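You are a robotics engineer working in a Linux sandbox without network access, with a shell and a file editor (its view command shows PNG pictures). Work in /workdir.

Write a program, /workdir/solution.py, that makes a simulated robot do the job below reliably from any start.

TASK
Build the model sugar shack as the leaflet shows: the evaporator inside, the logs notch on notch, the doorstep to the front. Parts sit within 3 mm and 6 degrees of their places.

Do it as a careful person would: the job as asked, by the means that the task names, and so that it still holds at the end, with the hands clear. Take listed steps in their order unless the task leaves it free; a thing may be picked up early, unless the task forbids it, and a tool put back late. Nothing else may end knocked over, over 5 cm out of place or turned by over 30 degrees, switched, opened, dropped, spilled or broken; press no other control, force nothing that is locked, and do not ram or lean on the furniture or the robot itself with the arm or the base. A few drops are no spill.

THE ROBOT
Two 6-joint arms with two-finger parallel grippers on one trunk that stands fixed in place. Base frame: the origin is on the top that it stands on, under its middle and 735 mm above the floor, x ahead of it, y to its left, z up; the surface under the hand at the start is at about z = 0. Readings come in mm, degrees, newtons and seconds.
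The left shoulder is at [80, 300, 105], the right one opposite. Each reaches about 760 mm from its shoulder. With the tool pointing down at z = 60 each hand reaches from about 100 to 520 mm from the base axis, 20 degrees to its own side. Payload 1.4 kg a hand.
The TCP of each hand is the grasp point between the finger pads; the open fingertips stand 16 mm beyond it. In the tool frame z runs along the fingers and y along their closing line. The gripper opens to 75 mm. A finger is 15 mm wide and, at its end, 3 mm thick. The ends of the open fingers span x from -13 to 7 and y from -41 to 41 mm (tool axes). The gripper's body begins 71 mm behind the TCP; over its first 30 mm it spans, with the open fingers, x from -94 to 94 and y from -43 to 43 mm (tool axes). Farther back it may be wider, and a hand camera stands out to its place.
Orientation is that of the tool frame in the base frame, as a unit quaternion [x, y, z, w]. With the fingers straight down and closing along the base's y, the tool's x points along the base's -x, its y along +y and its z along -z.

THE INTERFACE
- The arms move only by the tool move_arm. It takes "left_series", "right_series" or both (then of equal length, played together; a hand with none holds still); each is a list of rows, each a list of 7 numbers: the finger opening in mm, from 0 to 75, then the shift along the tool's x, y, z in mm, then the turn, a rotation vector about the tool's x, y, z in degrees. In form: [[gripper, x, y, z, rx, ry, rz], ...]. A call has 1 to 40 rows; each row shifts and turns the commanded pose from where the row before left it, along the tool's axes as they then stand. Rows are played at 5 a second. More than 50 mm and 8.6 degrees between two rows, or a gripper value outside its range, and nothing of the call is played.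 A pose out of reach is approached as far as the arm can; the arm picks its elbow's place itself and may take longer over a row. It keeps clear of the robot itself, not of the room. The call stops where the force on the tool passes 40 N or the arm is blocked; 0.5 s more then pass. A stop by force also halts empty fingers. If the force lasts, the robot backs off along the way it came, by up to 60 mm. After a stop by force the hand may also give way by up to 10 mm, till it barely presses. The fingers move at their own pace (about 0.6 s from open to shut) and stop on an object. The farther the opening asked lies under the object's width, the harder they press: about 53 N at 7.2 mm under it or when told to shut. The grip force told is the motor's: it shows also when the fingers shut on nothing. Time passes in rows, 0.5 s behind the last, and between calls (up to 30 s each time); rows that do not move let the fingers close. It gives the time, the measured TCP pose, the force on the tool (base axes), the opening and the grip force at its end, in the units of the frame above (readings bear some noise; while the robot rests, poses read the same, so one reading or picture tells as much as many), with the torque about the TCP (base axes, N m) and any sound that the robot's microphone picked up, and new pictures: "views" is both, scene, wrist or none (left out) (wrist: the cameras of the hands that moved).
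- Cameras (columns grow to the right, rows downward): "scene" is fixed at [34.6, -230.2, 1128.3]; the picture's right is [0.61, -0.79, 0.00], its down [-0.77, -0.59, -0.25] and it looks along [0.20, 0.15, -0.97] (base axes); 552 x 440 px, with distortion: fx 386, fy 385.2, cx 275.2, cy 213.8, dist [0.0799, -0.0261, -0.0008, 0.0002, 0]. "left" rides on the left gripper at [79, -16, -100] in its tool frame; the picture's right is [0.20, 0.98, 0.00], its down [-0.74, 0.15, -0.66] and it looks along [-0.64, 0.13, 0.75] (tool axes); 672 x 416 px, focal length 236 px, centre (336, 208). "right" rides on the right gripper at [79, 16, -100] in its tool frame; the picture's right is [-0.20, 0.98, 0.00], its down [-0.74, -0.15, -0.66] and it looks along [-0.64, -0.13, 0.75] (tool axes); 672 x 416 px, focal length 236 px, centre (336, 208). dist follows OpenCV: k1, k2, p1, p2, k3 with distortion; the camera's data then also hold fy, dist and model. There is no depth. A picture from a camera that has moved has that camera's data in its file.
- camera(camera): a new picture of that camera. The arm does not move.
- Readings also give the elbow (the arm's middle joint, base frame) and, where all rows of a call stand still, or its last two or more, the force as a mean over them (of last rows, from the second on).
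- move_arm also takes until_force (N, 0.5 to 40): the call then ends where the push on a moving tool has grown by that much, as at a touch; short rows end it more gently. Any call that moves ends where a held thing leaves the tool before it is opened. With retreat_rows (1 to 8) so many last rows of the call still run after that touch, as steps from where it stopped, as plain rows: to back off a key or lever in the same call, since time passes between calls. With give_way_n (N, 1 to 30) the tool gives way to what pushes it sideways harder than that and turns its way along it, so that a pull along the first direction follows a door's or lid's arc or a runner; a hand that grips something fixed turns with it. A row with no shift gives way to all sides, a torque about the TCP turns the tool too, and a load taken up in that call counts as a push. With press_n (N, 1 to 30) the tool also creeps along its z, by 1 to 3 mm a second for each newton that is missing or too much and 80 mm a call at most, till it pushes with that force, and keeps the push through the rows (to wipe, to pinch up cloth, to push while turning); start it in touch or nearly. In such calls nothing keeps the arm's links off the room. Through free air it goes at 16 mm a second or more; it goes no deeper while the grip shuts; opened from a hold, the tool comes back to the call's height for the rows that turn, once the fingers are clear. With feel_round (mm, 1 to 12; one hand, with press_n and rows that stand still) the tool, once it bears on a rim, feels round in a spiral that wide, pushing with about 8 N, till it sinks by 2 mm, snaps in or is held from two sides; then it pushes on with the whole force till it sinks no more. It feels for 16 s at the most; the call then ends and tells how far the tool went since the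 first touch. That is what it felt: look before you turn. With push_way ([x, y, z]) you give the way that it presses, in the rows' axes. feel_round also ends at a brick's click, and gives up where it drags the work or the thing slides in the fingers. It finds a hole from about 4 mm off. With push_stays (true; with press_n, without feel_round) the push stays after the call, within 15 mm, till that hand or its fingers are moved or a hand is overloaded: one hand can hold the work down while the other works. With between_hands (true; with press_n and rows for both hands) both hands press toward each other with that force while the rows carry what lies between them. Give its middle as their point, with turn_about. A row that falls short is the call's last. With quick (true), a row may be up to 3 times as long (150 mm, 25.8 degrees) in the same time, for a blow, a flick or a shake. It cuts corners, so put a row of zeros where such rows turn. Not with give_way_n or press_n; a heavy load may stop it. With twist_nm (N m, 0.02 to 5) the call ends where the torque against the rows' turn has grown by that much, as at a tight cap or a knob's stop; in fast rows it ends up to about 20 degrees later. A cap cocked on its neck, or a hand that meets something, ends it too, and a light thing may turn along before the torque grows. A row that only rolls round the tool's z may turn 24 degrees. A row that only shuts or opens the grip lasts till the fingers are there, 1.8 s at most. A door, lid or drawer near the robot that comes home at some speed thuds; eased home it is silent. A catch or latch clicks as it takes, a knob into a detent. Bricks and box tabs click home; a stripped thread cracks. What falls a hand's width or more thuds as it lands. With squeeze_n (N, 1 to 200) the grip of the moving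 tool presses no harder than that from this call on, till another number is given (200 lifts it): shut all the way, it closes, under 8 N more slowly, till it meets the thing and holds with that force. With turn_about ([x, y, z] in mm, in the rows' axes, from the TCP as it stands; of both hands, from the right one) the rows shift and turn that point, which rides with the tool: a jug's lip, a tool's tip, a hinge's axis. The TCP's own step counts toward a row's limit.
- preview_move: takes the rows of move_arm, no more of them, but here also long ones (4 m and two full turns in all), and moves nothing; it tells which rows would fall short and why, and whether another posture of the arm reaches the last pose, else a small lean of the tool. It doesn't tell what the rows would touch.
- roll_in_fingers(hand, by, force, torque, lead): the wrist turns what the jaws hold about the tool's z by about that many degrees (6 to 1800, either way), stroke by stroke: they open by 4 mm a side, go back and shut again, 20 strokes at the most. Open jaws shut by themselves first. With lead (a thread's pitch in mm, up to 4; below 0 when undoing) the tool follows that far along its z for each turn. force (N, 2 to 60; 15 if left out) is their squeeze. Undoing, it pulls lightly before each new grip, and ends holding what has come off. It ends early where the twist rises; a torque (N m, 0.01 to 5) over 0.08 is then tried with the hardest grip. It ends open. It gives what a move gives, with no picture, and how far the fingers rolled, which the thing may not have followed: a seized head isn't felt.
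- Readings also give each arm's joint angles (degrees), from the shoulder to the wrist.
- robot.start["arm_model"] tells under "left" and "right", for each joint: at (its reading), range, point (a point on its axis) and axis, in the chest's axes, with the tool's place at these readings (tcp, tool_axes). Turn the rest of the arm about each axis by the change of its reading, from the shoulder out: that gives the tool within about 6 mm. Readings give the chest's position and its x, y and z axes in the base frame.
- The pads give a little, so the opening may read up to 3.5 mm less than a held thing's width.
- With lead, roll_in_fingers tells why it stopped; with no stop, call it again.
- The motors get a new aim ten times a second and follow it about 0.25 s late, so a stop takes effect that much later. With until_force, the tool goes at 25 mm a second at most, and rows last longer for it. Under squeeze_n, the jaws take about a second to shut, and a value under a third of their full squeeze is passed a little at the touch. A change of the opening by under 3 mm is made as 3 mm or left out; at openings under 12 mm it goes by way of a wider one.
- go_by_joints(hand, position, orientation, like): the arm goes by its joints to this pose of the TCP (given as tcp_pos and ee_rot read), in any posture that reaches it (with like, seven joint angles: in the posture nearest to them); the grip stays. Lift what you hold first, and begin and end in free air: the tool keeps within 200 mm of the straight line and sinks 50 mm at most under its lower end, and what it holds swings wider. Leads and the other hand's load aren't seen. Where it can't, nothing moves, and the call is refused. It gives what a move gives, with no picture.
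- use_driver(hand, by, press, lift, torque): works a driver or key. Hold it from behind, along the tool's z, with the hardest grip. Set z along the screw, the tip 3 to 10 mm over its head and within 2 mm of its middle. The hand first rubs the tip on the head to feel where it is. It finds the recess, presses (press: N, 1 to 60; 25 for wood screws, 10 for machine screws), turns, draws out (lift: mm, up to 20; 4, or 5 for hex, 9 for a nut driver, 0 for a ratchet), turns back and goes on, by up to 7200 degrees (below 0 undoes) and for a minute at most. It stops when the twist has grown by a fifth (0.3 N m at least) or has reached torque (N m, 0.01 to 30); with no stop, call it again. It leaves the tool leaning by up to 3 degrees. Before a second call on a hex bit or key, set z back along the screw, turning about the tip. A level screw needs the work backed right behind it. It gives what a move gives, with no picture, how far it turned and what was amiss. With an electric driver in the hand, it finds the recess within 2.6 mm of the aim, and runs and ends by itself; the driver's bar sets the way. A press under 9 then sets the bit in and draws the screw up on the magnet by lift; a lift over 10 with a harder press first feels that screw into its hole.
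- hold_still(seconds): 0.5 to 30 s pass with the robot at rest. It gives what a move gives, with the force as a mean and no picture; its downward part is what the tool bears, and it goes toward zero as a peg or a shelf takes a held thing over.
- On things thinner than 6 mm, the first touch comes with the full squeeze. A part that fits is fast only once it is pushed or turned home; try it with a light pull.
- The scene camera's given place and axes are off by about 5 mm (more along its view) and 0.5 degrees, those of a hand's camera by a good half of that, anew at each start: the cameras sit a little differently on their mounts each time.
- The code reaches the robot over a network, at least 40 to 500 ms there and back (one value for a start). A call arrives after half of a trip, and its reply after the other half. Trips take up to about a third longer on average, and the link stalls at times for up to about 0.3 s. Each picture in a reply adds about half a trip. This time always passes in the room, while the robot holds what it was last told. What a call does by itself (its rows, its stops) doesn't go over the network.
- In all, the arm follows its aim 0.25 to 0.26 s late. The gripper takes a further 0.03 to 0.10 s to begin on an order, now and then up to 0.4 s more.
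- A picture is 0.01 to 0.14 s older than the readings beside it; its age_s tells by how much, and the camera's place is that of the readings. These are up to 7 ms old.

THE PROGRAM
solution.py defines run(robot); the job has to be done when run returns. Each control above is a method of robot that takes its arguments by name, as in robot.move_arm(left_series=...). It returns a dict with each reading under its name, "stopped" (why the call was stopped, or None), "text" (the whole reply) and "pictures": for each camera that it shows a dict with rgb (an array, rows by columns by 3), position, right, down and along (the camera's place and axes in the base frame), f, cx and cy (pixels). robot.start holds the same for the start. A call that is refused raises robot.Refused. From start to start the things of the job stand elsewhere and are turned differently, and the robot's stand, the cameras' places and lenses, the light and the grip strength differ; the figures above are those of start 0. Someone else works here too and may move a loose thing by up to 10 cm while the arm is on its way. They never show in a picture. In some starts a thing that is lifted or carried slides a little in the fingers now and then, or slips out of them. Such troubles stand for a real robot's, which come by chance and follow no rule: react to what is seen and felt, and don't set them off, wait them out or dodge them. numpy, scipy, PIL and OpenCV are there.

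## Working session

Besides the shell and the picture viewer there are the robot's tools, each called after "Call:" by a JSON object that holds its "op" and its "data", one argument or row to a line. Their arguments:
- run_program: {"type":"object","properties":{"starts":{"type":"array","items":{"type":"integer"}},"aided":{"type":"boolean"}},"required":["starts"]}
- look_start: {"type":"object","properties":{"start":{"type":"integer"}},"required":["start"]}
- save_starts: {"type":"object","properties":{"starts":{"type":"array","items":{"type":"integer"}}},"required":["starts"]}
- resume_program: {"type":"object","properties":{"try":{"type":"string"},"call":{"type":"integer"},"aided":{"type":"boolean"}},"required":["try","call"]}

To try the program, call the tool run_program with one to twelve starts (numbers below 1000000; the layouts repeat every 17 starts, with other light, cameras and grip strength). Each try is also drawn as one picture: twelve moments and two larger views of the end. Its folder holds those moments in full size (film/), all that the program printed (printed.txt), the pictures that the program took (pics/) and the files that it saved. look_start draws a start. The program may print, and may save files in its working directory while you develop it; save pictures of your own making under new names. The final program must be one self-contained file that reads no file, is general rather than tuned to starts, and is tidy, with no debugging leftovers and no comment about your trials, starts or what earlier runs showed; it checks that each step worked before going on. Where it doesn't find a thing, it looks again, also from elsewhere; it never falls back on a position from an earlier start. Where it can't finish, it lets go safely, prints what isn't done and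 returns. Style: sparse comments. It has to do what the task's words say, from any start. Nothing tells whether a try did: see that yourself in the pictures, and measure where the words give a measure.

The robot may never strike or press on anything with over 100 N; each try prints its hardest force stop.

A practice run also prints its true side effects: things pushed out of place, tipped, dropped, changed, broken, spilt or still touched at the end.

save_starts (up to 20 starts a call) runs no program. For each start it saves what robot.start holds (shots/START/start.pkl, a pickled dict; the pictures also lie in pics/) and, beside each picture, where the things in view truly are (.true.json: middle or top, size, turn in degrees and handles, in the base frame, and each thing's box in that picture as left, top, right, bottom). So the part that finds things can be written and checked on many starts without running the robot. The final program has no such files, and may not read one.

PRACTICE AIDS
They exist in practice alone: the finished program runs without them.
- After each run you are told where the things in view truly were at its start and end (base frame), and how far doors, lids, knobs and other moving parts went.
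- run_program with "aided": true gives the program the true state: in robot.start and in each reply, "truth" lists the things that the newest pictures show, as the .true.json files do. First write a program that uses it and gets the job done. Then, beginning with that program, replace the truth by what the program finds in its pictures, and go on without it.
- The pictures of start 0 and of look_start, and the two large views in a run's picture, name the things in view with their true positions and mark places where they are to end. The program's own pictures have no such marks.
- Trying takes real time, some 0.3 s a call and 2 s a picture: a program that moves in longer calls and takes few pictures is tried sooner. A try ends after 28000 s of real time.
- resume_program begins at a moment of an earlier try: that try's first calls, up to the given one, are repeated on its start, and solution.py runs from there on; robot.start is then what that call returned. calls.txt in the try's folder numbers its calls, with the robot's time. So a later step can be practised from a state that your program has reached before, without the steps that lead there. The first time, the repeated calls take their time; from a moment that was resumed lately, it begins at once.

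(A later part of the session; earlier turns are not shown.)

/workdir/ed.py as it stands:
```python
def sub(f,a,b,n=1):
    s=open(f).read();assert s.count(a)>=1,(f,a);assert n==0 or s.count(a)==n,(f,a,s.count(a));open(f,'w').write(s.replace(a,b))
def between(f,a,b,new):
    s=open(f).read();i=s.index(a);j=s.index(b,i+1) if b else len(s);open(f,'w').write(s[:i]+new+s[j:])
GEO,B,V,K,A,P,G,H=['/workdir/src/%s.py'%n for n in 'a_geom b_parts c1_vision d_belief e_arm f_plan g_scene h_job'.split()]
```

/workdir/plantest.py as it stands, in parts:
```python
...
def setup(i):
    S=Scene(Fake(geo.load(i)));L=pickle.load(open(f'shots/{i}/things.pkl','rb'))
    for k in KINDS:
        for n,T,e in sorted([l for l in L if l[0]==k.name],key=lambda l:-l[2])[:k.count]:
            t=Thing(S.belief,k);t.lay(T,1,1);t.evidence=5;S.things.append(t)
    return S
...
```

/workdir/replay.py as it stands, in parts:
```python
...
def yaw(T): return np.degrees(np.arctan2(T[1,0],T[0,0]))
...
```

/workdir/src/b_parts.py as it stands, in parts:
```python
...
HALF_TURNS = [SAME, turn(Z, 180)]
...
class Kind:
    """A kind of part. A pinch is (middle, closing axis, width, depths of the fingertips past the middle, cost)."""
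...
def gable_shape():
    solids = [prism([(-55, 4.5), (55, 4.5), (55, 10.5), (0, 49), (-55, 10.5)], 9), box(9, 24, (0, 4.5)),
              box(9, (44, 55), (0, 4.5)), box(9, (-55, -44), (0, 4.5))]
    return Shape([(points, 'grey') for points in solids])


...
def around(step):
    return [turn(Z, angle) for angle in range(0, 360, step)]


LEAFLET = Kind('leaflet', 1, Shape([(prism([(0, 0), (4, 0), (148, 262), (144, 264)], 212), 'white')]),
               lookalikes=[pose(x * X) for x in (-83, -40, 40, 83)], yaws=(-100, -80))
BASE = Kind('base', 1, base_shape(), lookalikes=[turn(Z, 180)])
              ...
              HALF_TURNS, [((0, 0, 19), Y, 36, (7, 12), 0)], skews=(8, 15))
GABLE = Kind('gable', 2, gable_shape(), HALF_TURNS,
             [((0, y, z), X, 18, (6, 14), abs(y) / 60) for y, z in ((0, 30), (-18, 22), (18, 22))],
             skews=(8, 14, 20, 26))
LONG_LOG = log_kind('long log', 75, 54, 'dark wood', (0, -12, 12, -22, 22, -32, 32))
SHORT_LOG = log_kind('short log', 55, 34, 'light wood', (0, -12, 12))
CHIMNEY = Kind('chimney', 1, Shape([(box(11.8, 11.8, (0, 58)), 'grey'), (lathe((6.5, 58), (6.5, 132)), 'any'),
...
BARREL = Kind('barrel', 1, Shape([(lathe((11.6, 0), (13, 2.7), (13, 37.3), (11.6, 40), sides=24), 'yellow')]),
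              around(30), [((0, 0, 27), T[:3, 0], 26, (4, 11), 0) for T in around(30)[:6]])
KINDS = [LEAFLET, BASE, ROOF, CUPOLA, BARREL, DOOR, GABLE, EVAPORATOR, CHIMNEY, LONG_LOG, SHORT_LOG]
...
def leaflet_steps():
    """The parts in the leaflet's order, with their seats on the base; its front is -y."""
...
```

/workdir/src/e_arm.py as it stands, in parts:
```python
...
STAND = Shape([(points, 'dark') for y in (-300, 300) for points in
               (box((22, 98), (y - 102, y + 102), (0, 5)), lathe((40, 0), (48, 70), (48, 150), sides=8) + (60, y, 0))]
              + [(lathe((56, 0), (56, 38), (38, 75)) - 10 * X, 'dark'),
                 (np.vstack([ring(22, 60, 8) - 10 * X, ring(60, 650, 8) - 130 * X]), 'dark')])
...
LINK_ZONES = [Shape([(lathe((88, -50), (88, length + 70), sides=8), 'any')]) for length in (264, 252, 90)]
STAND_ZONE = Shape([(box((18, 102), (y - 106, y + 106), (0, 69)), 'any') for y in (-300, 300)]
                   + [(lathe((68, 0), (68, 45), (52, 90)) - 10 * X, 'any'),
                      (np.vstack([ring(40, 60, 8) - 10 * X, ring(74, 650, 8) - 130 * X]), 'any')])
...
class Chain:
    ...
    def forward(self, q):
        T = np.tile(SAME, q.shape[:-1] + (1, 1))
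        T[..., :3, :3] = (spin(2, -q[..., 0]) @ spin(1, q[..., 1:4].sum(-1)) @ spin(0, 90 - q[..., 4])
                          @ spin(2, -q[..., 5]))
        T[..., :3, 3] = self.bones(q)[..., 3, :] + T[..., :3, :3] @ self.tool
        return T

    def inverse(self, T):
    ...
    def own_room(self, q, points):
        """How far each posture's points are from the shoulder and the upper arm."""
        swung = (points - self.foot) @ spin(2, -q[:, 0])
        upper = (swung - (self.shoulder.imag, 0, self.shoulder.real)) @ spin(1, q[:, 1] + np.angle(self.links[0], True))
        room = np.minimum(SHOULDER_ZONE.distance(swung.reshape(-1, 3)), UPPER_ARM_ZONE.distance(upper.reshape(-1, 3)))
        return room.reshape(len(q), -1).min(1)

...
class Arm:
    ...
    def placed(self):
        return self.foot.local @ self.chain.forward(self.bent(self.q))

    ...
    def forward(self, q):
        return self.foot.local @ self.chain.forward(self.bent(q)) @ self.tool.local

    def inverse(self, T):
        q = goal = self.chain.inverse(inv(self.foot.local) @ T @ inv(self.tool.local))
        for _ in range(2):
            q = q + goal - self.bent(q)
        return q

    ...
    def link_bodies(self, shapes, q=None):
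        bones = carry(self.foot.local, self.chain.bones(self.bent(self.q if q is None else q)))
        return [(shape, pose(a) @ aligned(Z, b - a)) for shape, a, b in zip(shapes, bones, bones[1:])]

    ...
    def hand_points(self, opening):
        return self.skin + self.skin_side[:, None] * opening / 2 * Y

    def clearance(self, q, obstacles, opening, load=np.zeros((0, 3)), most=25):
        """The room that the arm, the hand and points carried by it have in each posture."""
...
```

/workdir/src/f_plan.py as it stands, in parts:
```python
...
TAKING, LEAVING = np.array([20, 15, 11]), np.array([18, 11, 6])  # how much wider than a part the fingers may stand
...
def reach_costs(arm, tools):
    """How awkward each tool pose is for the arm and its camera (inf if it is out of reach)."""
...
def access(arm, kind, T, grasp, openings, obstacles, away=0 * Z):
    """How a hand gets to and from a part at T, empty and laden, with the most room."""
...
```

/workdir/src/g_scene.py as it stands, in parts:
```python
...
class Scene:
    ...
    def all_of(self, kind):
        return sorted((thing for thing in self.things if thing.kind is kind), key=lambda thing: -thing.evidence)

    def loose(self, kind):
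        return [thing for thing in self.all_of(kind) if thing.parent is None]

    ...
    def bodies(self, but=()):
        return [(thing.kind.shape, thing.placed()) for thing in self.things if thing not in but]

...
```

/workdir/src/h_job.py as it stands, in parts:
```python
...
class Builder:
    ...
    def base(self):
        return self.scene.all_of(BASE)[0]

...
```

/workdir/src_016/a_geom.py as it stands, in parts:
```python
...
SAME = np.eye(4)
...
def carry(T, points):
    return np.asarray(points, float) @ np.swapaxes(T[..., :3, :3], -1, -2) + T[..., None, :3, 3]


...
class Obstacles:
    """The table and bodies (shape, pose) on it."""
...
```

```bash
cd /workdir && cat > t39.py <<'E'
from plantest import *
for i,kind,near in ((5,GABLE,(126,-307)),(12,LONG_LOG,(157,270)),(9,BARREL,(300,0)),(3,SHORT_LOG,(171,376)),(11,LONG_LOG,(158,313))):
    S=setup(i);t=min(S.all_of(kind),key=lambda t:np.hypot(*(t.placed()[:2,3]-near)));T=t.placed();print(i,kind.name,T[:3,3],'base',S.all_of(BASE)[0].placed()[:2,3],yaw(S.all_of(BASE)[0].placed()))
    for arm in S.arms:
        o=S.arms[S.arms[0] is arm];c=reach_costs(arm,T@kind.picks)+kind.costs;ks=np.argsort(c)[:np.isfinite(c).sum()]
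        if not len(ks): print('  ',arm.side,'none');continue
        q=arm.inverse(T@kind.picks[ks]);res=[]
        for k,qq in zip(ks,q):
            g=kind.grips[k];w=g.span+11;H=carry(arm.forward(qq),arm.hand_points(w))[None]
            res.append((c[k],Obstacles([(STAND_ZONE,SAME)]).clearance(H,arm.padding,30,False)[0],arm.chain.own_room(qq[None],H)[0],arm.clearance(qq[None],Obstacles(o.link_bodies(LINK_ZONES,o.parking)),w)[0],Obstacles([(STAND,SAME)]).clearance(H,0,30,False)[0],*qq))
        res=np.array(res);m=res[:,1:4].min(1);print('  ',arm.side,len(ks),'cost stand own other+table real');print(res[np.argsort(-m)[:4]].round(1))
E
python3 t39.py
```

```text
5 gable [ 126.23 -306.86    0.  ] base [162.04 -34.95] -88.06102167449917
   left 77 cost stand own other+table real
[[  3.3  -1.4 168.4 -29.7   1.1  74.4  55.3  53.1  34.2  58.1   1.3]
 [  3.1  -4.3 163.7 -34.5  -1.3  74.9  56.8  51.6  34.   58.4   1.7]
 [  2.9  -1.  177.9 -35.3   2.9  76.   53.3  55.6  33.1  63.7  -1.1]
 [  3.9  -2.4 178.6 -36.7  -0.8  75.   62.   38.6  41.7  58.5   1.9]]
   right 582 cost stand own other+table real
[[  3.3  -5.2  -3.5  -1.6   1.4 -45.5   6.  140.   73.1  87.4  47.5]
 [  3.1  -6.7  -3.3   0.4   1.2  46.   -0.8 140.5  72.8  88.3 -52.3]
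 [  2.8  -7.1  -6.6  -6.6   3.2 -48.5   2.1 141.8  71.6  85.5  42.3]
 [  3.   -2.8  -7.6  -4.5   0.9  37.5  -7.4 141.9  72.8  84.2 -59.4]]
12 long log [157.05 270.25   9.  ] base [378.62  84.27] -90.51998186745587
   left 1526 cost stand own other+table real
[[  1.7  27.1   9.2   5.1  30.   55.   20.7 126.1  71.7 102.7 -15.5]
 [  1.5  26.7   8.6   3.6  30.   54.9  20.7 126.5  71.2 102.8 -15.6]
 [  1.4  24.5   2.7   2.7  30.   54.2  19.1 128.5  70.7 103.2 -16.2]
 [  1.4  26.4   8.    2.1  30.   54.8  20.8 126.9  70.7 102.9 -15.7]]
   right 476 cost stand own other+table real
[[  1.7  21.4 235.8  -0.7  30.  -74.5  39.7  79.5  23.8 109.2  24.3]
 [  1.6  21.  235.7  -1.6  30.  -74.6  40.   79.2  23.6 109.1  24.2]
 [  1.5  20.7 235.5  -2.6  30.  -74.7  40.4  79.   23.5 109.1  24.1]
 [  2.2  23.6 254.7  -3.2  30.  -72.8  34.7  93.9   4.8 114.3  22.1]]
9 barrel [ 461.01 -428.89    0.  ] base [326.12 -40.01] 176.2473567255216
   left none
   right 144 cost stand own other+table real
[[  0.9  30.  125.9  23.   30.   18.6  46.4  58.   74.8  90.   -7.3]
 [  0.8  30.  125.2  23.   30.   15.8  45.7  59.4  74.2  90.   19.9]
 [  0.7  30.  148.5  23.   30.   21.2  44.   62.3  73.   90.  -34.6]
 [  0.5  30.  150.5  23.   30.   13.4  42.1  65.7  71.6  90.   47.6]]
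3 short log [170.69 375.52   9.  ] base [353.99  81.62] -6.3095715083589035
   left 379 cost stand own other+table real
[[  0.6  30.   15.9   6.9  30.  -25.    7.5 127.3  64.8  93.7 -10.2]
 [  1.   30.   26.9   6.   30.  -24.   17.9 121.   70.8  94.9  -8.5]
 [  0.8  30.   18.1   6.   30.  -24.5  15.7 124.   69.9  95.2  -8.9]
 [  0.9  30.    9.1   6.   30.  -25.   13.5 127.   69.1  95.4  -9.4]]
   right 31 cost stand own other+table real
[[  5.  -36.1 226.5 -68.  -36.4 -93.6  78.   27.3  24.2  26.6 -69.3]
 [  4.9 -35.5 228.  -68.5 -36.4 -93.4  78.5  26.5  24.3  26.7 -69. ]
 [  5.1 -36.7 225.  -68.6 -35.8 -93.7  77.6  28.1  24.1  26.5 -69.5]
 [  5.2 -36.9 223.6 -69.1 -35.8 -93.9  77.1  28.8  24.1  26.3 -69.8]]
11 long log [158.07 312.85   9.  ] base [345.3   69.28] -98.8417982871101
   left 1643 cost stand own other+table real
[[  0.7  15.1   2.2   4.   18.7  37.1 -19.9 147.5  59.9  96.6 -40.4]
 [  0.8  16.3   2.1   4.1  18.8  37.2 -20.1 147.1  60.4  96.6 -40.3]
 [  0.6  15.    2.1   2.   18.6  37.  -19.7 147.9  59.3  96.6 -40.4]
 [  0.9  17.    1.9   3.9  18.8  37.2 -20.2 146.7  61.   96.5 -40.2]]
   right 394 cost stand own other+table real
[[  3.8  30.  190.9  -4.4  30.  -67.5  54.7  61.6  23.6 134.7   4. ]
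 [  3.6  30.  177.3  -4.4  30.  -68.1  57.   57.3  25.1 134.3   3.3]
 [  3.5  30.  165.7  -4.4  30.  -68.7  59.6  52.5  26.9 133.9   2.7]
 [  3.3  30.  168.2  -4.4  30.  -69.4  63.1  45.7  29.6 133.5   2. ]]
```

```bash
cd /workdir && python3 - <<'E'
from ed import *
between(B,"GABLE = Kind(","LONG_LOG =","""GABLE = Kind('gable', 2, gable_shape(), HALF_TURNS,
             [((0, y, z), X, 18, depths, abs(y) / 60) for y, z, depths in
              ((0, 30, (6, 14)), (-18, 22, (6, 14)), (18, 22, (6, 14)), (-40, 13, (4,)), (40, 13, (4,)))],
             skews=(8, 14, 20, 26))
""")
sub(B,"""around(30), [((0, 0, 27), T[:3, 0], 26, (4, 11), 0) for T in around(30)[:6]])""","""around(15), [((0, 0, z), T[:3, 0], 26, depths, cost) for T in around(15)[:12]
                           for z, depths, cost in ((27, (4, 11), 0), (35, (4,), .6))])""")
E
sed -i 's/^for i,kind,near in .*/for i,kind,near in ((5,GABLE,(126,-307)),):/' t39.py; python3 t39.py
cat > t40.py <<'E'
from plantest import *
for i in (9,10,4,5):
    S=setup(i);base=S.all_of(BASE)[0];steps=leaflet_steps()
    for st in steps[:-2]: t=S.loose(st.kind)[0];t.parent,t.local=base,st.seat
    st=steps[-2];kind=st.kind;t=S.loose(kind)[0];goal=base.placed()@st.seat;print(i,goal[:3,3],S.all_of(LEAFLET)[0].placed()[:2,3])
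    for arm in S.arms:
        o=S.arms[S.arms[0] is arm];c=reach_costs(arm,goal@kind.grasps)+kind.costs;ks=np.argsort(c)[:np.isfinite(c).sum()]
        if not len(ks): continue
        q=arm.inverse(goal@kind.grasps[ks]);lf=S.all_of(LEAFLET)[0]
        r=np.c_[c[ks],[*zip(*[np.concatenate([arm.clearance(q[j:j+50],Obstacles(b),32) for j in range(0,len(q),50)]) for b in (S.bodies([t,lf]),[(LEAFLET.shape,lf.placed())],[(STAND_ZONE,SAME)]+o.link_bodies(LINK_ZONES,o.parking))])],q]
        m=r[:,1:4].min(1);top=np.argsort(-m)[:4];print(arm.side,len(ks),(m>1.5).sum());print(np.c_[r[top],[access(arm,kind,goal,kind.grasps[ks[j]],26+LEAVING,Obstacles(S.bodies([t])),base.placed()[:3,:3]@st.away).room for j in top]].round(1))
E
python3 t40.py
```

```text
5 gable [ 126.23 -306.86    0.  ] base [162.04 -34.95] -88.06102167449917
   left 104 cost stand own other+table real
[[  3.5   0.6 205.2 -16.1  11.   73.5  49.4  65.9  27.9  57.6   0.4]
 [  3.1  -0.5 212.1 -25.4   8.4  75.2  47.4  68.   26.9  63.2  -1.8]
 [  2.5 -12.6 264.  -26.5  10.5  80.1  34.3 103.5 -18.6  78.6  -6.7]
 [  3.3  -1.4 168.4 -29.7   1.1  74.4  55.3  53.1  34.2  58.1   1.3]]
   right 786 cost stand own other+table real
[[  2.6  -0.1   3.3  -0.5   9.6 -46.3  -1.7 140.9  68.9  91.3  44.4]
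 [  3.    1.9   1.5  -2.6  10.9 -35.1  -4.2 140.9  70.1  97.6  55.7]
 [  2.9  -2.8  -1.7  -1.7  14.2  34.3  -9.3 142.2  69.8  76.8 -61.6]
 [  2.8  -2.8   3.7  -1.1   9.2 -52.5   7.3 138.2  70.1  87.9  39. ]]
9 [413.93 -45.77  15.  ] [551.48  21.98]
left 242 0
[[ 1.7 -1.3 11.6 11.6 25.7 61.8 49.4 77.6 40.3 77.6  0. ]
 [ 1.7 -1.7 25.  25.  27.  58.2 49.  77.8 50.  81.2  0. ]
 [ 1.5 -2.2 25.  25.  29.5 55.5 48.6 77.7 59.8 85.   0. ]
 [ 1.1 -3.9 25.  25.  29.9 55.3 50.2 76.  59.8 85.5  0. ]]
right 383 1
[[  2.6   3.9   4.3   4.3 -12.5  54.   69.8  78.1 147.7 -64.    2.5]
 [  1.7   1.4  24.1  24.1 -14.   48.1  72.8  72.8 138.8 -71.3   0. ]
 [  1.1   1.4  16.1  16.1 -14.   48.8  73.5  71.4 138.8 -71.3   0. ]
 [  1.2  -1.   25.   25.  -16.1  43.6  74.1  70.2 129.6 -76.9   0. ]]
10 [401.17  74.37  15.  ] [569.41 -64.33]
left 431 14
[[ 1.9  6.2 24.1 24.1 10.7 45.6 77.7 74.8 42.3 65.5  3.3]
 [ 1.7  5.6 25.  25.  20.1 41.1 68.  78.  71.3 66.7  3.7]
 [ 1.4  5.4 16.1 16.1 10.7 46.3 78.4 73.4 42.3 65.5  3.3]
 [ 1.3  5.3 25.  25.  12.9 40.4 79.7 71.  51.1 71.8  3.5]]
right 255 0
[[   1.8   -4.7   -3.7   -3.7  -27.6   44.8   88.5   29.7  149.  -108.8    0. ]
 [   1.7   -4.9   -3.7   -3.7  -27.4   63.8   51.5   73.6  150.   -79.     0. ]
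 [   1.1   -5.1   25.    25.   -30.7   56.6   52.    72.7  130.3  -87.     0. ]
 [   1.8   -5.2   25.    25.   -33.1   54.9   47.7   76.5  120.3  -90.2    0. ]]
4 [ 183.18 -138.73   15.  ] [557.23 -78.95]
left 339 8
[[  2.9   5.6  10.5  10.5  91.2  41.6  72.8  68.1 150.4  93.6   3.1]
 [  0.9   3.3  25.    3.   90.5  40.6  73.4  66.  120.2 -88.7   3.1]
 [  0.5   3.3  25.    2.9  90.5  41.   74.6  64.4 120.2 -88.7   3.1]
 [  0.5   3.6  25.    2.9  92.7  43.6  76.9  61.6 130.2 -85.7   2.9]]
right 529 34
[[  2.6   6.7  10.5   6.7 -91.9 -39.1 157.3  38.9  32.3 -64.    4.7]
 [  1.4   6.2   9.8   9.8   1.6 -21.7 160.5  43.7 140.3 -86.5   0. ]
 [  1.9   5.8  25.    6.5 -81.8 -39.2 152.9  40.   45.2 -55.5   3.6]
 [  2.7   5.6  10.5  10.5 -13.  -37.5 156.6  40.  148.2  66.2   3.2]]
5 [159.06  53.    15.  ] [556.81  64.35]
left 499 50
[[  2.7  10.5  10.5  10.5  50.5 -39.4 163.3   1.1  58.  -21.    7.5]
 [  1.5  10.1  25.   16.3  55.5 -32.4 155.7  10.7  65.5 -22.3   7.5]
 [  1.9  10.1  25.   16.3  55.5 -33.3 154.1  13.2  65.5 -22.3   7.5]
 [  1.5   9.8  25.   16.7  59.9 -25.8 145.   23.5  72.2 -22.3   7.3]]
right 458 0
[[  1.4  -2.2  25.   13.2 -91.8  39.4  78.1  78.2  64.1  56.4   0. ]
 [  0.8  -2.2  25.   25.  -74.6  31.5  77.7  70.2  90.    2.3   0. ]
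 [  0.2  -2.2  25.   25.  -74.6  31.8  79.1  68.5  90.    2.3   0. ]
 [  1.3  -3.2  25.   23.2 -88.7  33.1  81.4  74.4  72.1  61.8   0. ]]
```

```bash
cd /workdir && ls && wc -l src/* && cat src/a_geom.py src/b_parts.py
```

```text
R.pkl
T5.txt
__pycache__
all.py
all.txt
an1.py
an2.py
an3.py
an4.py
an5.py
an6.py
an7.py
ba.py
base004.pkl
build.py
cal.py
cfg.py
chain0.py
col.pkl
col0.py
crops.py
dev.py
ed.py
ev.py
fing.py
geo.py
kin.py
lib.py
lst.py
lt.py
meas.py
meas006.pkl
meas2.py
mock.py
mocktest.py
mont.py
old_geom.py
old_vision.py
pics
plantest.py
plot.py
puttest.py
replay.py
rerun.py
rl.py
runs
shots
sm.py
sn.py
snap.py
solution.py
spy.py
src
src_016
srv.py
start0
t1.py
t10.py
t11.py
t12.py
t2.py
t20.py
t3.py
t30.py
t31.py
t32.py
t33.py
t34.py
t35.py
t36.py
t37.py
t38.py
t39.py
t4.py
t40.py
t5.py
t6.py
t7.py
t8.py
t9.py
trace.py
train.py
tune.py
view
x006.pkl
x_dev.py
x_dither.py
x_id.py
x_id2.py
x_id3.py
x_prev.py
x_survey.py
  205 src/a_geom.py
  167 src/b_parts.py
   30 src/c0_colour.py
  343 src/c1_vision.py
   78 src/d_belief.py
  302 src/e_arm.py
  159 src/f_plan.py
  275 src/g_scene.py
  320 src/h_job.py
 1879 total
"""Builds the model sugar shack: finds the parts with the hand cameras and sets them in the leaflet's order."""
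import itertools
from functools import cache
from types import SimpleNamespace as Fit

import cv2
import numpy as np
from scipy.linalg import block_diag
from scipy.spatial import ConvexHull
from scipy.spatial.transform import Rotation

# ---------------------------------------------------------------- poses (4 x 4, mm, degrees)

X, Y, Z = np.eye(3)
SAME = np.eye(4)


def pose(place=(0, 0, 0), axes=np.eye(3)):
    T = np.eye(4)
    T[:3, :3], T[:3, 3] = axes, place
    return T


def turn(axis, degrees):
    return pose(axes=Rotation.from_rotvec(np.asarray(axis, float) * degrees, degrees=True).as_matrix())


def spin(axis, degrees):
    """Rotation matrices about the x, y or z axis (0, 1, 2) for an array of angles."""
    a = np.radians(degrees)
    R = np.zeros(np.shape(a) + (3, 3))
    i, j = (axis + 1) % 3, (axis + 2) % 3
    R[..., axis, axis] = 1
    R[..., i, i] = R[..., j, j] = np.cos(a)
    R[..., j, i], R[..., i, j] = np.sin(a), -np.sin(a)
    return R


def aligned(a, b):
    """The least turn that takes direction a to direction b."""
    axis = np.cross(a, b)
    sine = np.linalg.norm(axis)
    return turn(axis / sine if sine > 1e-9 else X, np.degrees(np.arctan2(sine, np.dot(a, b))))


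def inv(T):
    return pose(-T[:3, :3].T @ T[:3, 3], T[:3, :3].T)


def carry(T, points):
    return np.asarray(points, float) @ np.swapaxes(T[..., :3, :3], -1, -2) + T[..., None, :3, 3]


def shifted(T, by):
    T = T.copy()
    T[..., :3, 3] += by
    return T


def twist_pose(v):
    return pose(v[:3], Rotation.from_rotvec(v[3:]).as_matrix())


def pose_twist(T):
    return np.r_[T[:3, 3], Rotation.from_matrix(T[:3, :3]).as_rotvec()]


def adjoint(T):
    A = np.zeros((6, 6))
    A[:3, :3] = A[3:, 3:] = T[:3, :3]
    A[:3, 3:] = np.cross(T[:3, 3], T[:3, :3].T).T
    return A


def gap(A, B):
    """Distance and angle between two poses."""
    v = pose_twist(inv(A) @ B)
    return np.linalg.norm(v[:3]), np.degrees(np.linalg.norm(v[3:]))


def blend(A, B, share):
    return A @ twist_pose(pose_twist(inv(A) @ B) * share)


def spread(mm, degrees, axes=SAME):
    """Covariance of a pose from its standard deviations along the given axes."""
    A = adjoint(axes)
    return A * np.r_[np.broadcast_to(mm, 3), np.radians(np.broadcast_to(degrees, 3))] ** 2 @ A.T


# ---------------------------------------------------------------- shapes

def box(x, y, z):
    spans = [s if isinstance(s, tuple) else (-s, s) for s in (x, y, z)]
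    return np.array(list(itertools.product(*spans)), float)


def prism(outline, x):
    return np.array([(end, y, z) for end in (x if isinstance(x, tuple) else (-x, x)) for y, z in outline], float)


def ring(radius, z, sides=16):
    a = (np.arange(sides) + .5) * 2 * np.pi / sides
    return np.c_[radius * np.cos(a), radius * np.sin(a), np.full(sides, z)]


def lathe(*profile, sides=16):
    return np.vstack([ring(radius, z, sides) for radius, z in profile])


def rim(x, y, z):
    return np.array([(x[0], y[0], z), (x[1], y[0], z), (x[1], y[1], z), (x[0], y[1], z)], float)


class Shape:
    """A union of convex solids (corner points, material), with outlines drawn on upward faces."""

    def __init__(self, solids, outlines=()):
        self.solids = [(np.asarray(points, float), MATERIALS.index(material)) for points, material in solids]
        self.corners = np.vstack([points for points, _ in self.solids] + list(outlines))
        planes, self.first, face_material, edges, sides = [], [], [], [], []
        offset = 0
        for points, material in self.solids:
            equations = ConvexHull(points).equations
            equations = equations[np.unique(equations.round(4) + 0., axis=0, return_index=True)[1]]
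            on = np.abs(points @ equations[:, :3].T + equations[:, 3]) < 1e-3
            for a, b in zip(*np.nonzero(np.triu(on.T.astype(int) @ on == 2, 1))):
                edges.append(np.flatnonzero(on[:, a] & on[:, b]) + offset)
                sides.append((equations[a, :3], equations[b, :3]))
            self.first.append(len(planes))
            planes += list(equations)
            face_material += [material] * len(equations)
            offset += len(points)
        solid_edges = len(edges)
        for outline in outlines:
            edges += [(offset + i, offset + (i + 1) % len(outline)) for i in range(len(outline))]
            sides += [(Z, Z)] * len(outline)
            offset += len(outline)
        self.planes, self.edges, self.sides = np.array(planes), np.array(edges), np.array(sides)
        self.face_material = np.array(face_material)
        boxes = [np.c_[np.r_[np.eye(3), -np.eye(3)], np.r_[-points.max(0), points.min(0)]] for points, _ in self.solids]
        self.walls = np.vstack([np.r_[a, b] for a, b in zip(np.split(self.planes, self.first[1:]), boxes)])
        self.drawn = np.arange(len(edges)) >= solid_edges
        self.sharp = self.drawn | ((self.sides[:, 0] * self.sides[:, 1]).sum(1) < .72)
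        self.size = np.linalg.norm(np.ptp(self.corners, axis=0))

    def cast(self, origin, rays):
        """Depth and face of each ray's first hit (inf for a miss)."""
        slope = rays @ self.planes[:, :3].T
        slope[slope == 0] = 1e-12
        t = -(self.planes[:, :3] @ origin + self.planes[:, 3]) / slope
        entering = np.where(slope < 0, t, -np.inf)
        enter = np.maximum.reduceat(entering, self.first, axis=1)
        leave = np.minimum.reduceat(np.where(slope > 0, t, np.inf), self.first, axis=1)
        depth = np.where((enter < leave) & (enter > 0), enter, np.inf).min(1)
        return depth, (entering == depth[:, None]).argmax(1)

    def distance(self, points):
        """How far points are outside the shape (a lower bound; below zero inside)."""
        heights = self.walls[:, :3] @ points.T + self.walls[:, 3:]
        return np.min([part.max(0) for part in np.split(heights, self.first[1:] + 6 * np.arange(1, len(self.first)))], 0)

    def scatter(self, count):
        """Points spread over the surface, with their normals (as long as their share of area) and materials."""
        faces, normals, materials = [], [], []
        for points, material in self.solids:
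            hull = ConvexHull(points)
            faces += list(points[hull.simplices])
            normals += list(hull.equations[:, :3])
            materials += [material] * len(hull.simplices)
        faces = np.array(faces)
        total = np.cumsum(np.linalg.norm(np.cross(faces[:, 1] - faces[:, 0], faces[:, 2] - faces[:, 0]), axis=1)) / 2
        k = np.searchsorted(total, (np.arange(count) + .5) * total[-1] / count)
        points = (faces[k] * np.random.default_rng(0).dirichlet((1.3,) * 3, count)[..., None]).sum(1)
        normals, materials = np.array(normals)[k], np.array(materials)[k]
        bare = self.distance(points + .3 * normals) > 0
        return points[bare], normals[bare] * total[-1] / count, materials[bare]

    def skin(self, spacing, count):
        """Points along the edges and on the faces."""
        lines = [np.linspace(a, b, 2 + int(np.linalg.norm(b - a) / spacing)) for a, b in self.corners[self.edges]]
        points = np.vstack(lines + [self.scatter(count)[0]])
        return points[np.unique((points * 2 / spacing).round(), axis=0, return_index=True)[1]]


class Obstacles:
    """The table and bodies (shape, pose) on it."""

    def __init__(self, bodies):
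        corners = [carry(T, shape.corners) for shape, T in bodies]
        self.bodies = [(shape, inv(T)) for shape, T in bodies]
        self.low, self.high = np.array([c.min(0) for c in corners]), np.array([c.max(0) for c in corners])

    def clearance(self, balls, radii, most, table=True):
        """The room, up to most, that each set of balls has."""
        points, radii = balls.reshape(-1, 3), np.broadcast_to(radii, balls.shape[:2]).ravel()
        room = np.minimum(points[:, 2] - radii if table else np.inf + radii, most)
        low, high = points - (radii + most)[:, None], points + (radii + most)[:, None]
        for i in np.flatnonzero(((self.low < high.max(0)) & (self.high > low.min(0))).all(1)):
            near = np.flatnonzero(low[:, 2] < self.high[i, 2])
            near = near[((low[near] < self.high[i]) & (high[near] > self.low[i])).all(1)]
            if len(near):
                shape, back = self.bodies[i]
                room[near] = np.minimum(room[near], shape.distance(carry(back, points[near])) - radii[near])
        return room.reshape(balls.shape[:2]).min(1)
# ---------------------------------------------------------------- the kit

MATERIALS = ['table', 'light wood', 'dark wood', 'green', 'red', 'blue', 'yellow', 'grey', 'dark', 'white', 'steel',
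             'any']
TIP = 16
FINGER = [(TIP, -6, 3), (-10, -27, 7.5), (-32, -45, 17), (-50, -62, 24), (-62, -92, 25)]  # z, far x, thickness
HALF_TURNS = [SAME, turn(Z, 180)]
LOG_TURNS = HALF_TURNS + [turn(X, 180), turn(Y, 180)]


class Kind:
    """A kind of part. A pinch is (middle, closing axis, width, depths of the fingertips past the middle, cost)."""

    def __init__(self, name, count, shape, symmetries=(SAME,), pinches=(), lookalikes=(), rolls=(), yaws=(0, 360),
                 skews=()):
        self.name, self.count, self.shape, self.yaws = name, count, shape, yaws
        self.symmetries, self.lookalikes, self.rolls = np.array(symmetries), list(lookalikes), list(rolls)
        self.hull, self.surface = Shape([(shape.corners, 'grey')]), shape.scatter(500)
        self.skin = shape.skin(7, 200)
        volumes = [ConvexHull(points).volume for points, _ in shape.solids]
        self.middle = np.average([points.mean(0) for points, _ in shape.solids], 0, volumes)
        self.downs = self.stable_sides() if pinches else -Z[None]
        self.rests = [self.laid(aligned(down, -Z)) for i, down in enumerate(self.downs)
                      if not (self.symmetries[:, :3, :3] @ down @ self.downs[:i].T > .96).any()]
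        self.grips = [grip for pinch in pinches for grip in self.pinched(*pinch, skews)]
        self.grasps, self.picks, self.costs = (np.array([getattr(grip, name) for grip in self.grips])
                                               for name in ('grasp', 'pick', 'cost'))

    def pinched(self, middle, axis, width, depths, cost, skews):
        """Tool poses for a pinch. Out of level reach the hand picks askew, and the part tips into the pads."""
        pads = np.array([(x, y, z) for z, far, _ in FINGER for x in (far, far / 2, 7) for y in (-width / 2, width / 2)])
        pads = np.vstack(np.linspace(pads[:-6], pads[6:], 9))
        for side, angle, depth in itertools.product((1, -1), range(0, 360, 10), depths):
            grasp = pose(middle) @ aligned(Y, side * np.array(axis, float)) @ turn(Y, angle) @ pose((depth - TIP) * Z)
            if self.shape.distance(carry(grasp, pads)).min() < -.5:
                continue
            for skew in [0] + [s * skew for skew in skews for s in (-1, 1) if grasp[2, 2] < -.7]:
                tipped = pose(middle) @ turn(np.cross(axis, Z), skew) @ pose(np.negative(middle))
                yield Fit(grasp=grasp, pick=tipped @ grasp, width=width, span=width + .6 * abs(skew),
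                          cost=cost + .3 * (1 - depth / max(depths)) + .5 * bool(skew))

    def stable_sides(self):
        """The directions that can point down as it lies on the table, upright first."""
        planes = self.hull.planes
        feet = self.middle - planes[:, :3] * (planes[:, :3] @ self.middle + planes[:, 3])[:, None]
        beyond = np.where(planes[:, :3] @ planes[:, :3].T < .995, feet @ planes[:, :3].T + planes[:, 3], -1)
        downs = planes[beyond.max(1) < -.3, :3]
        return downs[np.argsort(downs[:, 2])]

    def laid(self, T):
        """The nearest pose in which it lies on the table."""
        downs = self.downs @ T[:3, :3].T
        T = pose(T[:3, 3]) @ aligned(downs[downs[:, 2].argmin()], -Z) @ pose(axes=T[:3, :3])
        return shifted(T, -Z * carry(T, self.shape.corners)[:, 2].min())


def log_solids(half, notch, material, sill=False):
    body = [tuple(corner) for corner in ring(9 / np.cos(np.pi / 12), 0, 12)[:, :2]]
    neck = [(s * y, t * z) for s in (-1, 1) for t in (-1, 1) for y, z in ((9, 2.41), (7.75, 4.5))]
    if sill:
        body, neck = ([(y, z) for y, z in outline if z > 0] + [(9, 0), (-9, 0)] for outline in (body, neck))
    solids = [prism(body, notch - 10)]
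    for s in (-1, 1):
        solids += [prism(body, (s * (notch + 10), s * half)), prism(neck, (s * (notch - 10), s * (notch + 10)))]
    return [(points, material) for points in solids]


def log_kind(name, half, notch, material, offsets):
    pinches = [((x, 0, 0), turn(X, roll)[:3, 1], 18, (0, 2, 4, 6), abs(x) / 60)
               for roll in range(0, 180, 30) for x in offsets]
    return Kind(name, 6, Shape(log_solids(half, notch, material)), LOG_TURNS, pinches,
                [pose(x * X) for x in (-36, -16, 16, 36)], rolls=[turn(X, roll) for roll in range(30, 180, 30)])


def base_shape():
    sills = [(points + (4, y, 22), material) for y in (-34, 34)
             for points, material in log_solids(75, 54, 'dark wood', sill=True)]
    pockets = [rim((-25, 33), (-13, 13), 22), rim((-20, 12), (-65.3, -45.3), 22), rim((75, 101), (-13, 13), 22),
               ring(14, 22) - 88 * X]
    return Shape([(box(112, 74, (0, 22)), 'green')] + sills, pockets)


def gable_shape():
    solids = [prism([(-55, 4.5), (55, 4.5), (55, 10.5), (0, 49), (-55, 10.5)], 9), box(9, 24, (0, 4.5)),
              box(9, (44, 55), (0, 4.5)), box(9, (-55, -44), (0, 4.5))]
    return Shape([(points, 'grey') for points in solids])


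def roof_shape():
    def slab(side, width, top, bottom):
        return [corner for t in (top, bottom) for corner in
                ((0, 50.3 - 1.22 * t), (side * (width - .573 * t), 50.3 - .7 * width - .819 * t))]

    solids = [box(29, 11, (42, 66))]
    for side in (-1, 1):
        solids.append(prism(slab(side, 64, 0, 3), 69))
        solids += [prism(slab(side, 61.3, 3, 9), (end * 65, end * 69)) for end in (-1, 1)]
    return Shape([(points, 'red') for points in solids])


def around(step):
    return [turn(Z, angle) for angle in range(0, 360, step)]


LEAFLET = Kind('leaflet', 1, Shape([(prism([(0, 0), (4, 0), (148, 262), (144, 264)], 212), 'white')]),
               lookalikes=[pose(x * X) for x in (-83, -40, 40, 83)], yaws=(-100, -80))
BASE = Kind('base', 1, base_shape(), lookalikes=[turn(Z, 180)])
ROOF = Kind('roof', 1, roof_shape(), HALF_TURNS, [((0, 0, 58), Y, 22, (6, 11), 0)], skews=(7,))
CUPOLA = Kind('cupola', 1, Shape([(box(33.6, 16.3, (0, 18.6)), 'white'),
                                  (prism([(-18, 18.6), (18, 18.6), (18, 20.5), (0, 30.4), (-18, 20.5)], 37), 'red')]),
              HALF_TURNS, [((0, 0, 19), Y, 36, (7, 12), 0)], skews=(8, 15))
GABLE = Kind('gable', 2, gable_shape(), HALF_TURNS,
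             [((0, y, z), X, 18, depths, abs(y) / 60) for y, z, depths in
              ((0, 30, (6, 14)), (-18, 22, (6, 14)), (18, 22, (6, 14)), (-40, 13, (4,)), (40, 13, (4,)))],
             skews=(8, 14, 20, 26))
LONG_LOG = log_kind('long log', 75, 54, 'dark wood', (0, -12, 12, -22, 22, -32, 32))
SHORT_LOG = log_kind('short log', 55, 34, 'light wood', (0, -12, 12))
CHIMNEY = Kind('chimney', 1, Shape([(box(11.8, 11.8, (0, 58)), 'grey'), (lathe((6.5, 58), (6.5, 132)), 'any'),
                                    (lathe((10, 132), (1, 139.3)), 'steel')]), around(90),
               [((0, 0, 46), axis, 23.6, (6, 14), 0) for axis in (X, Y)]
               + [((0, 0, z), T[:3, 0], width, (6, 12), cost) for T in around(15)[:12]
                  for z, width, cost in ((80, 13, .3), (100, 13, .4), (112, 13, .5), (120, 13, .5), (132, 20, 1.5))],
               around(30)[1:3])
EVAPORATOR = Kind('evaporator', 1, Shape([(box(27.8, 11.8, (0, 26)), 'dark'), (box(27.2, 11.6, (26, 33.7)), 'steel')]),
                  HALF_TURNS, [((0, 0, 22), Y, 23.4, (4, 8), 0), ((0, 0, 22), X, 55.8, (4, 8), .2)])
DOOR = Kind('door', 1, Shape([(box(15, 8.8, (0, 10.7)), 'grey'), (box(15, (1.3, 8.6), (10.7, 55.8)), 'blue')]),
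            pinches=[((0, 5, 46), Y, 7.7, (4, 9), .2), ((0, 5, 42), X, 29.6, (4, 14), 0)],
            lookalikes=[pose((0, 10, 0)) @ turn(Z, 180)])
BARREL = Kind('barrel', 1, Shape([(lathe((11.6, 0), (13, 2.7), (13, 37.3), (11.6, 40), sides=24), 'yellow')]),
              around(15), [((0, 0, z), T[:3, 0], 26, depths, cost) for T in around(15)[:12]
                           for z, depths, cost in ((27, (4, 11), 0), (35, (4,), .6))])
KINDS = [LEAFLET, BASE, ROOF, CUPOLA, BARREL, DOOR, GABLE, EVAPORATOR, CHIMNEY, LONG_LOG, SHORT_LOG]


class Step:
    """A part's seat, how deep it goes into what holds it, and the side from which it comes.

    Holders are earlier steps on which it rests at two bearings, with some slack."""

    def __init__(self, kind, seat, depth=0, holders=(), bearing=0 * Z, slack=0, away=0 * Z):
        self.kind, self.seat, self.depth, self.away = kind, seat, depth, away
        self.holders, self.bearings, self.slack = holders, seat[:3, 3] + [bearing, -bearing], slack
        self.thing = None

    def target(self):
        """Its seat, drawn toward where the holders have come to lie."""
        if not self.holders:
            return self.seat
        offsets = np.array([carry(step.thing.local @ inv(step.thing.seat), point)[0] - point
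                            for step, point in zip(self.holders, self.bearings)]) * (1, 1, 0)
        offsets -= offsets.clip(-self.slack, self.slack)
        span = self.bearings[0] - self.bearings[1]
        yaw = np.degrees(np.cross(span, offsets[0] - offsets[1])[2] / (span @ span))
        return shifted(self.seat, offsets.mean(0)) @ turn(Z, yaw)


def leaflet_steps():
    """The parts in the leaflet's order, with their seats on the base; its front is -y."""
    steps, along = [Step(DOOR, pose((-4, -55.3, 15)), 7), Step(EVAPORATOR, pose((4, 0, 15)), 7)], []
    for z in (31, 49, 67):
        across = [Step(SHORT_LOG, pose((4 + x, 0, z)) @ turn(Z, 90), 4.5, along, 34 * Y, .8) for x in (54, -54)]
        along = [Step(LONG_LOG, pose((4, y, z + 9)), 4.5, across, 54 * X, .8) for y in (34, -34)]
        steps += across + along
    gables = [Step(GABLE, pose((4 + x, 0, 76)), 4.5, along, 34 * Y, .2) for x in (54, -54)]
    roof = Step(ROOF, pose((4, 0, 78)), 8, gables, 54 * X, 1.2)
    return steps + gables + [roof, Step(CUPOLA, pose((4, 0, 135.5)), 8.5, [roof, roof], 29 * X, .2),
                             Step(BARREL, pose((-88, 0, 15)), 7, away=-X), Step(CHIMNEY, pose((88, 0, 15)), 7, away=X)]
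```

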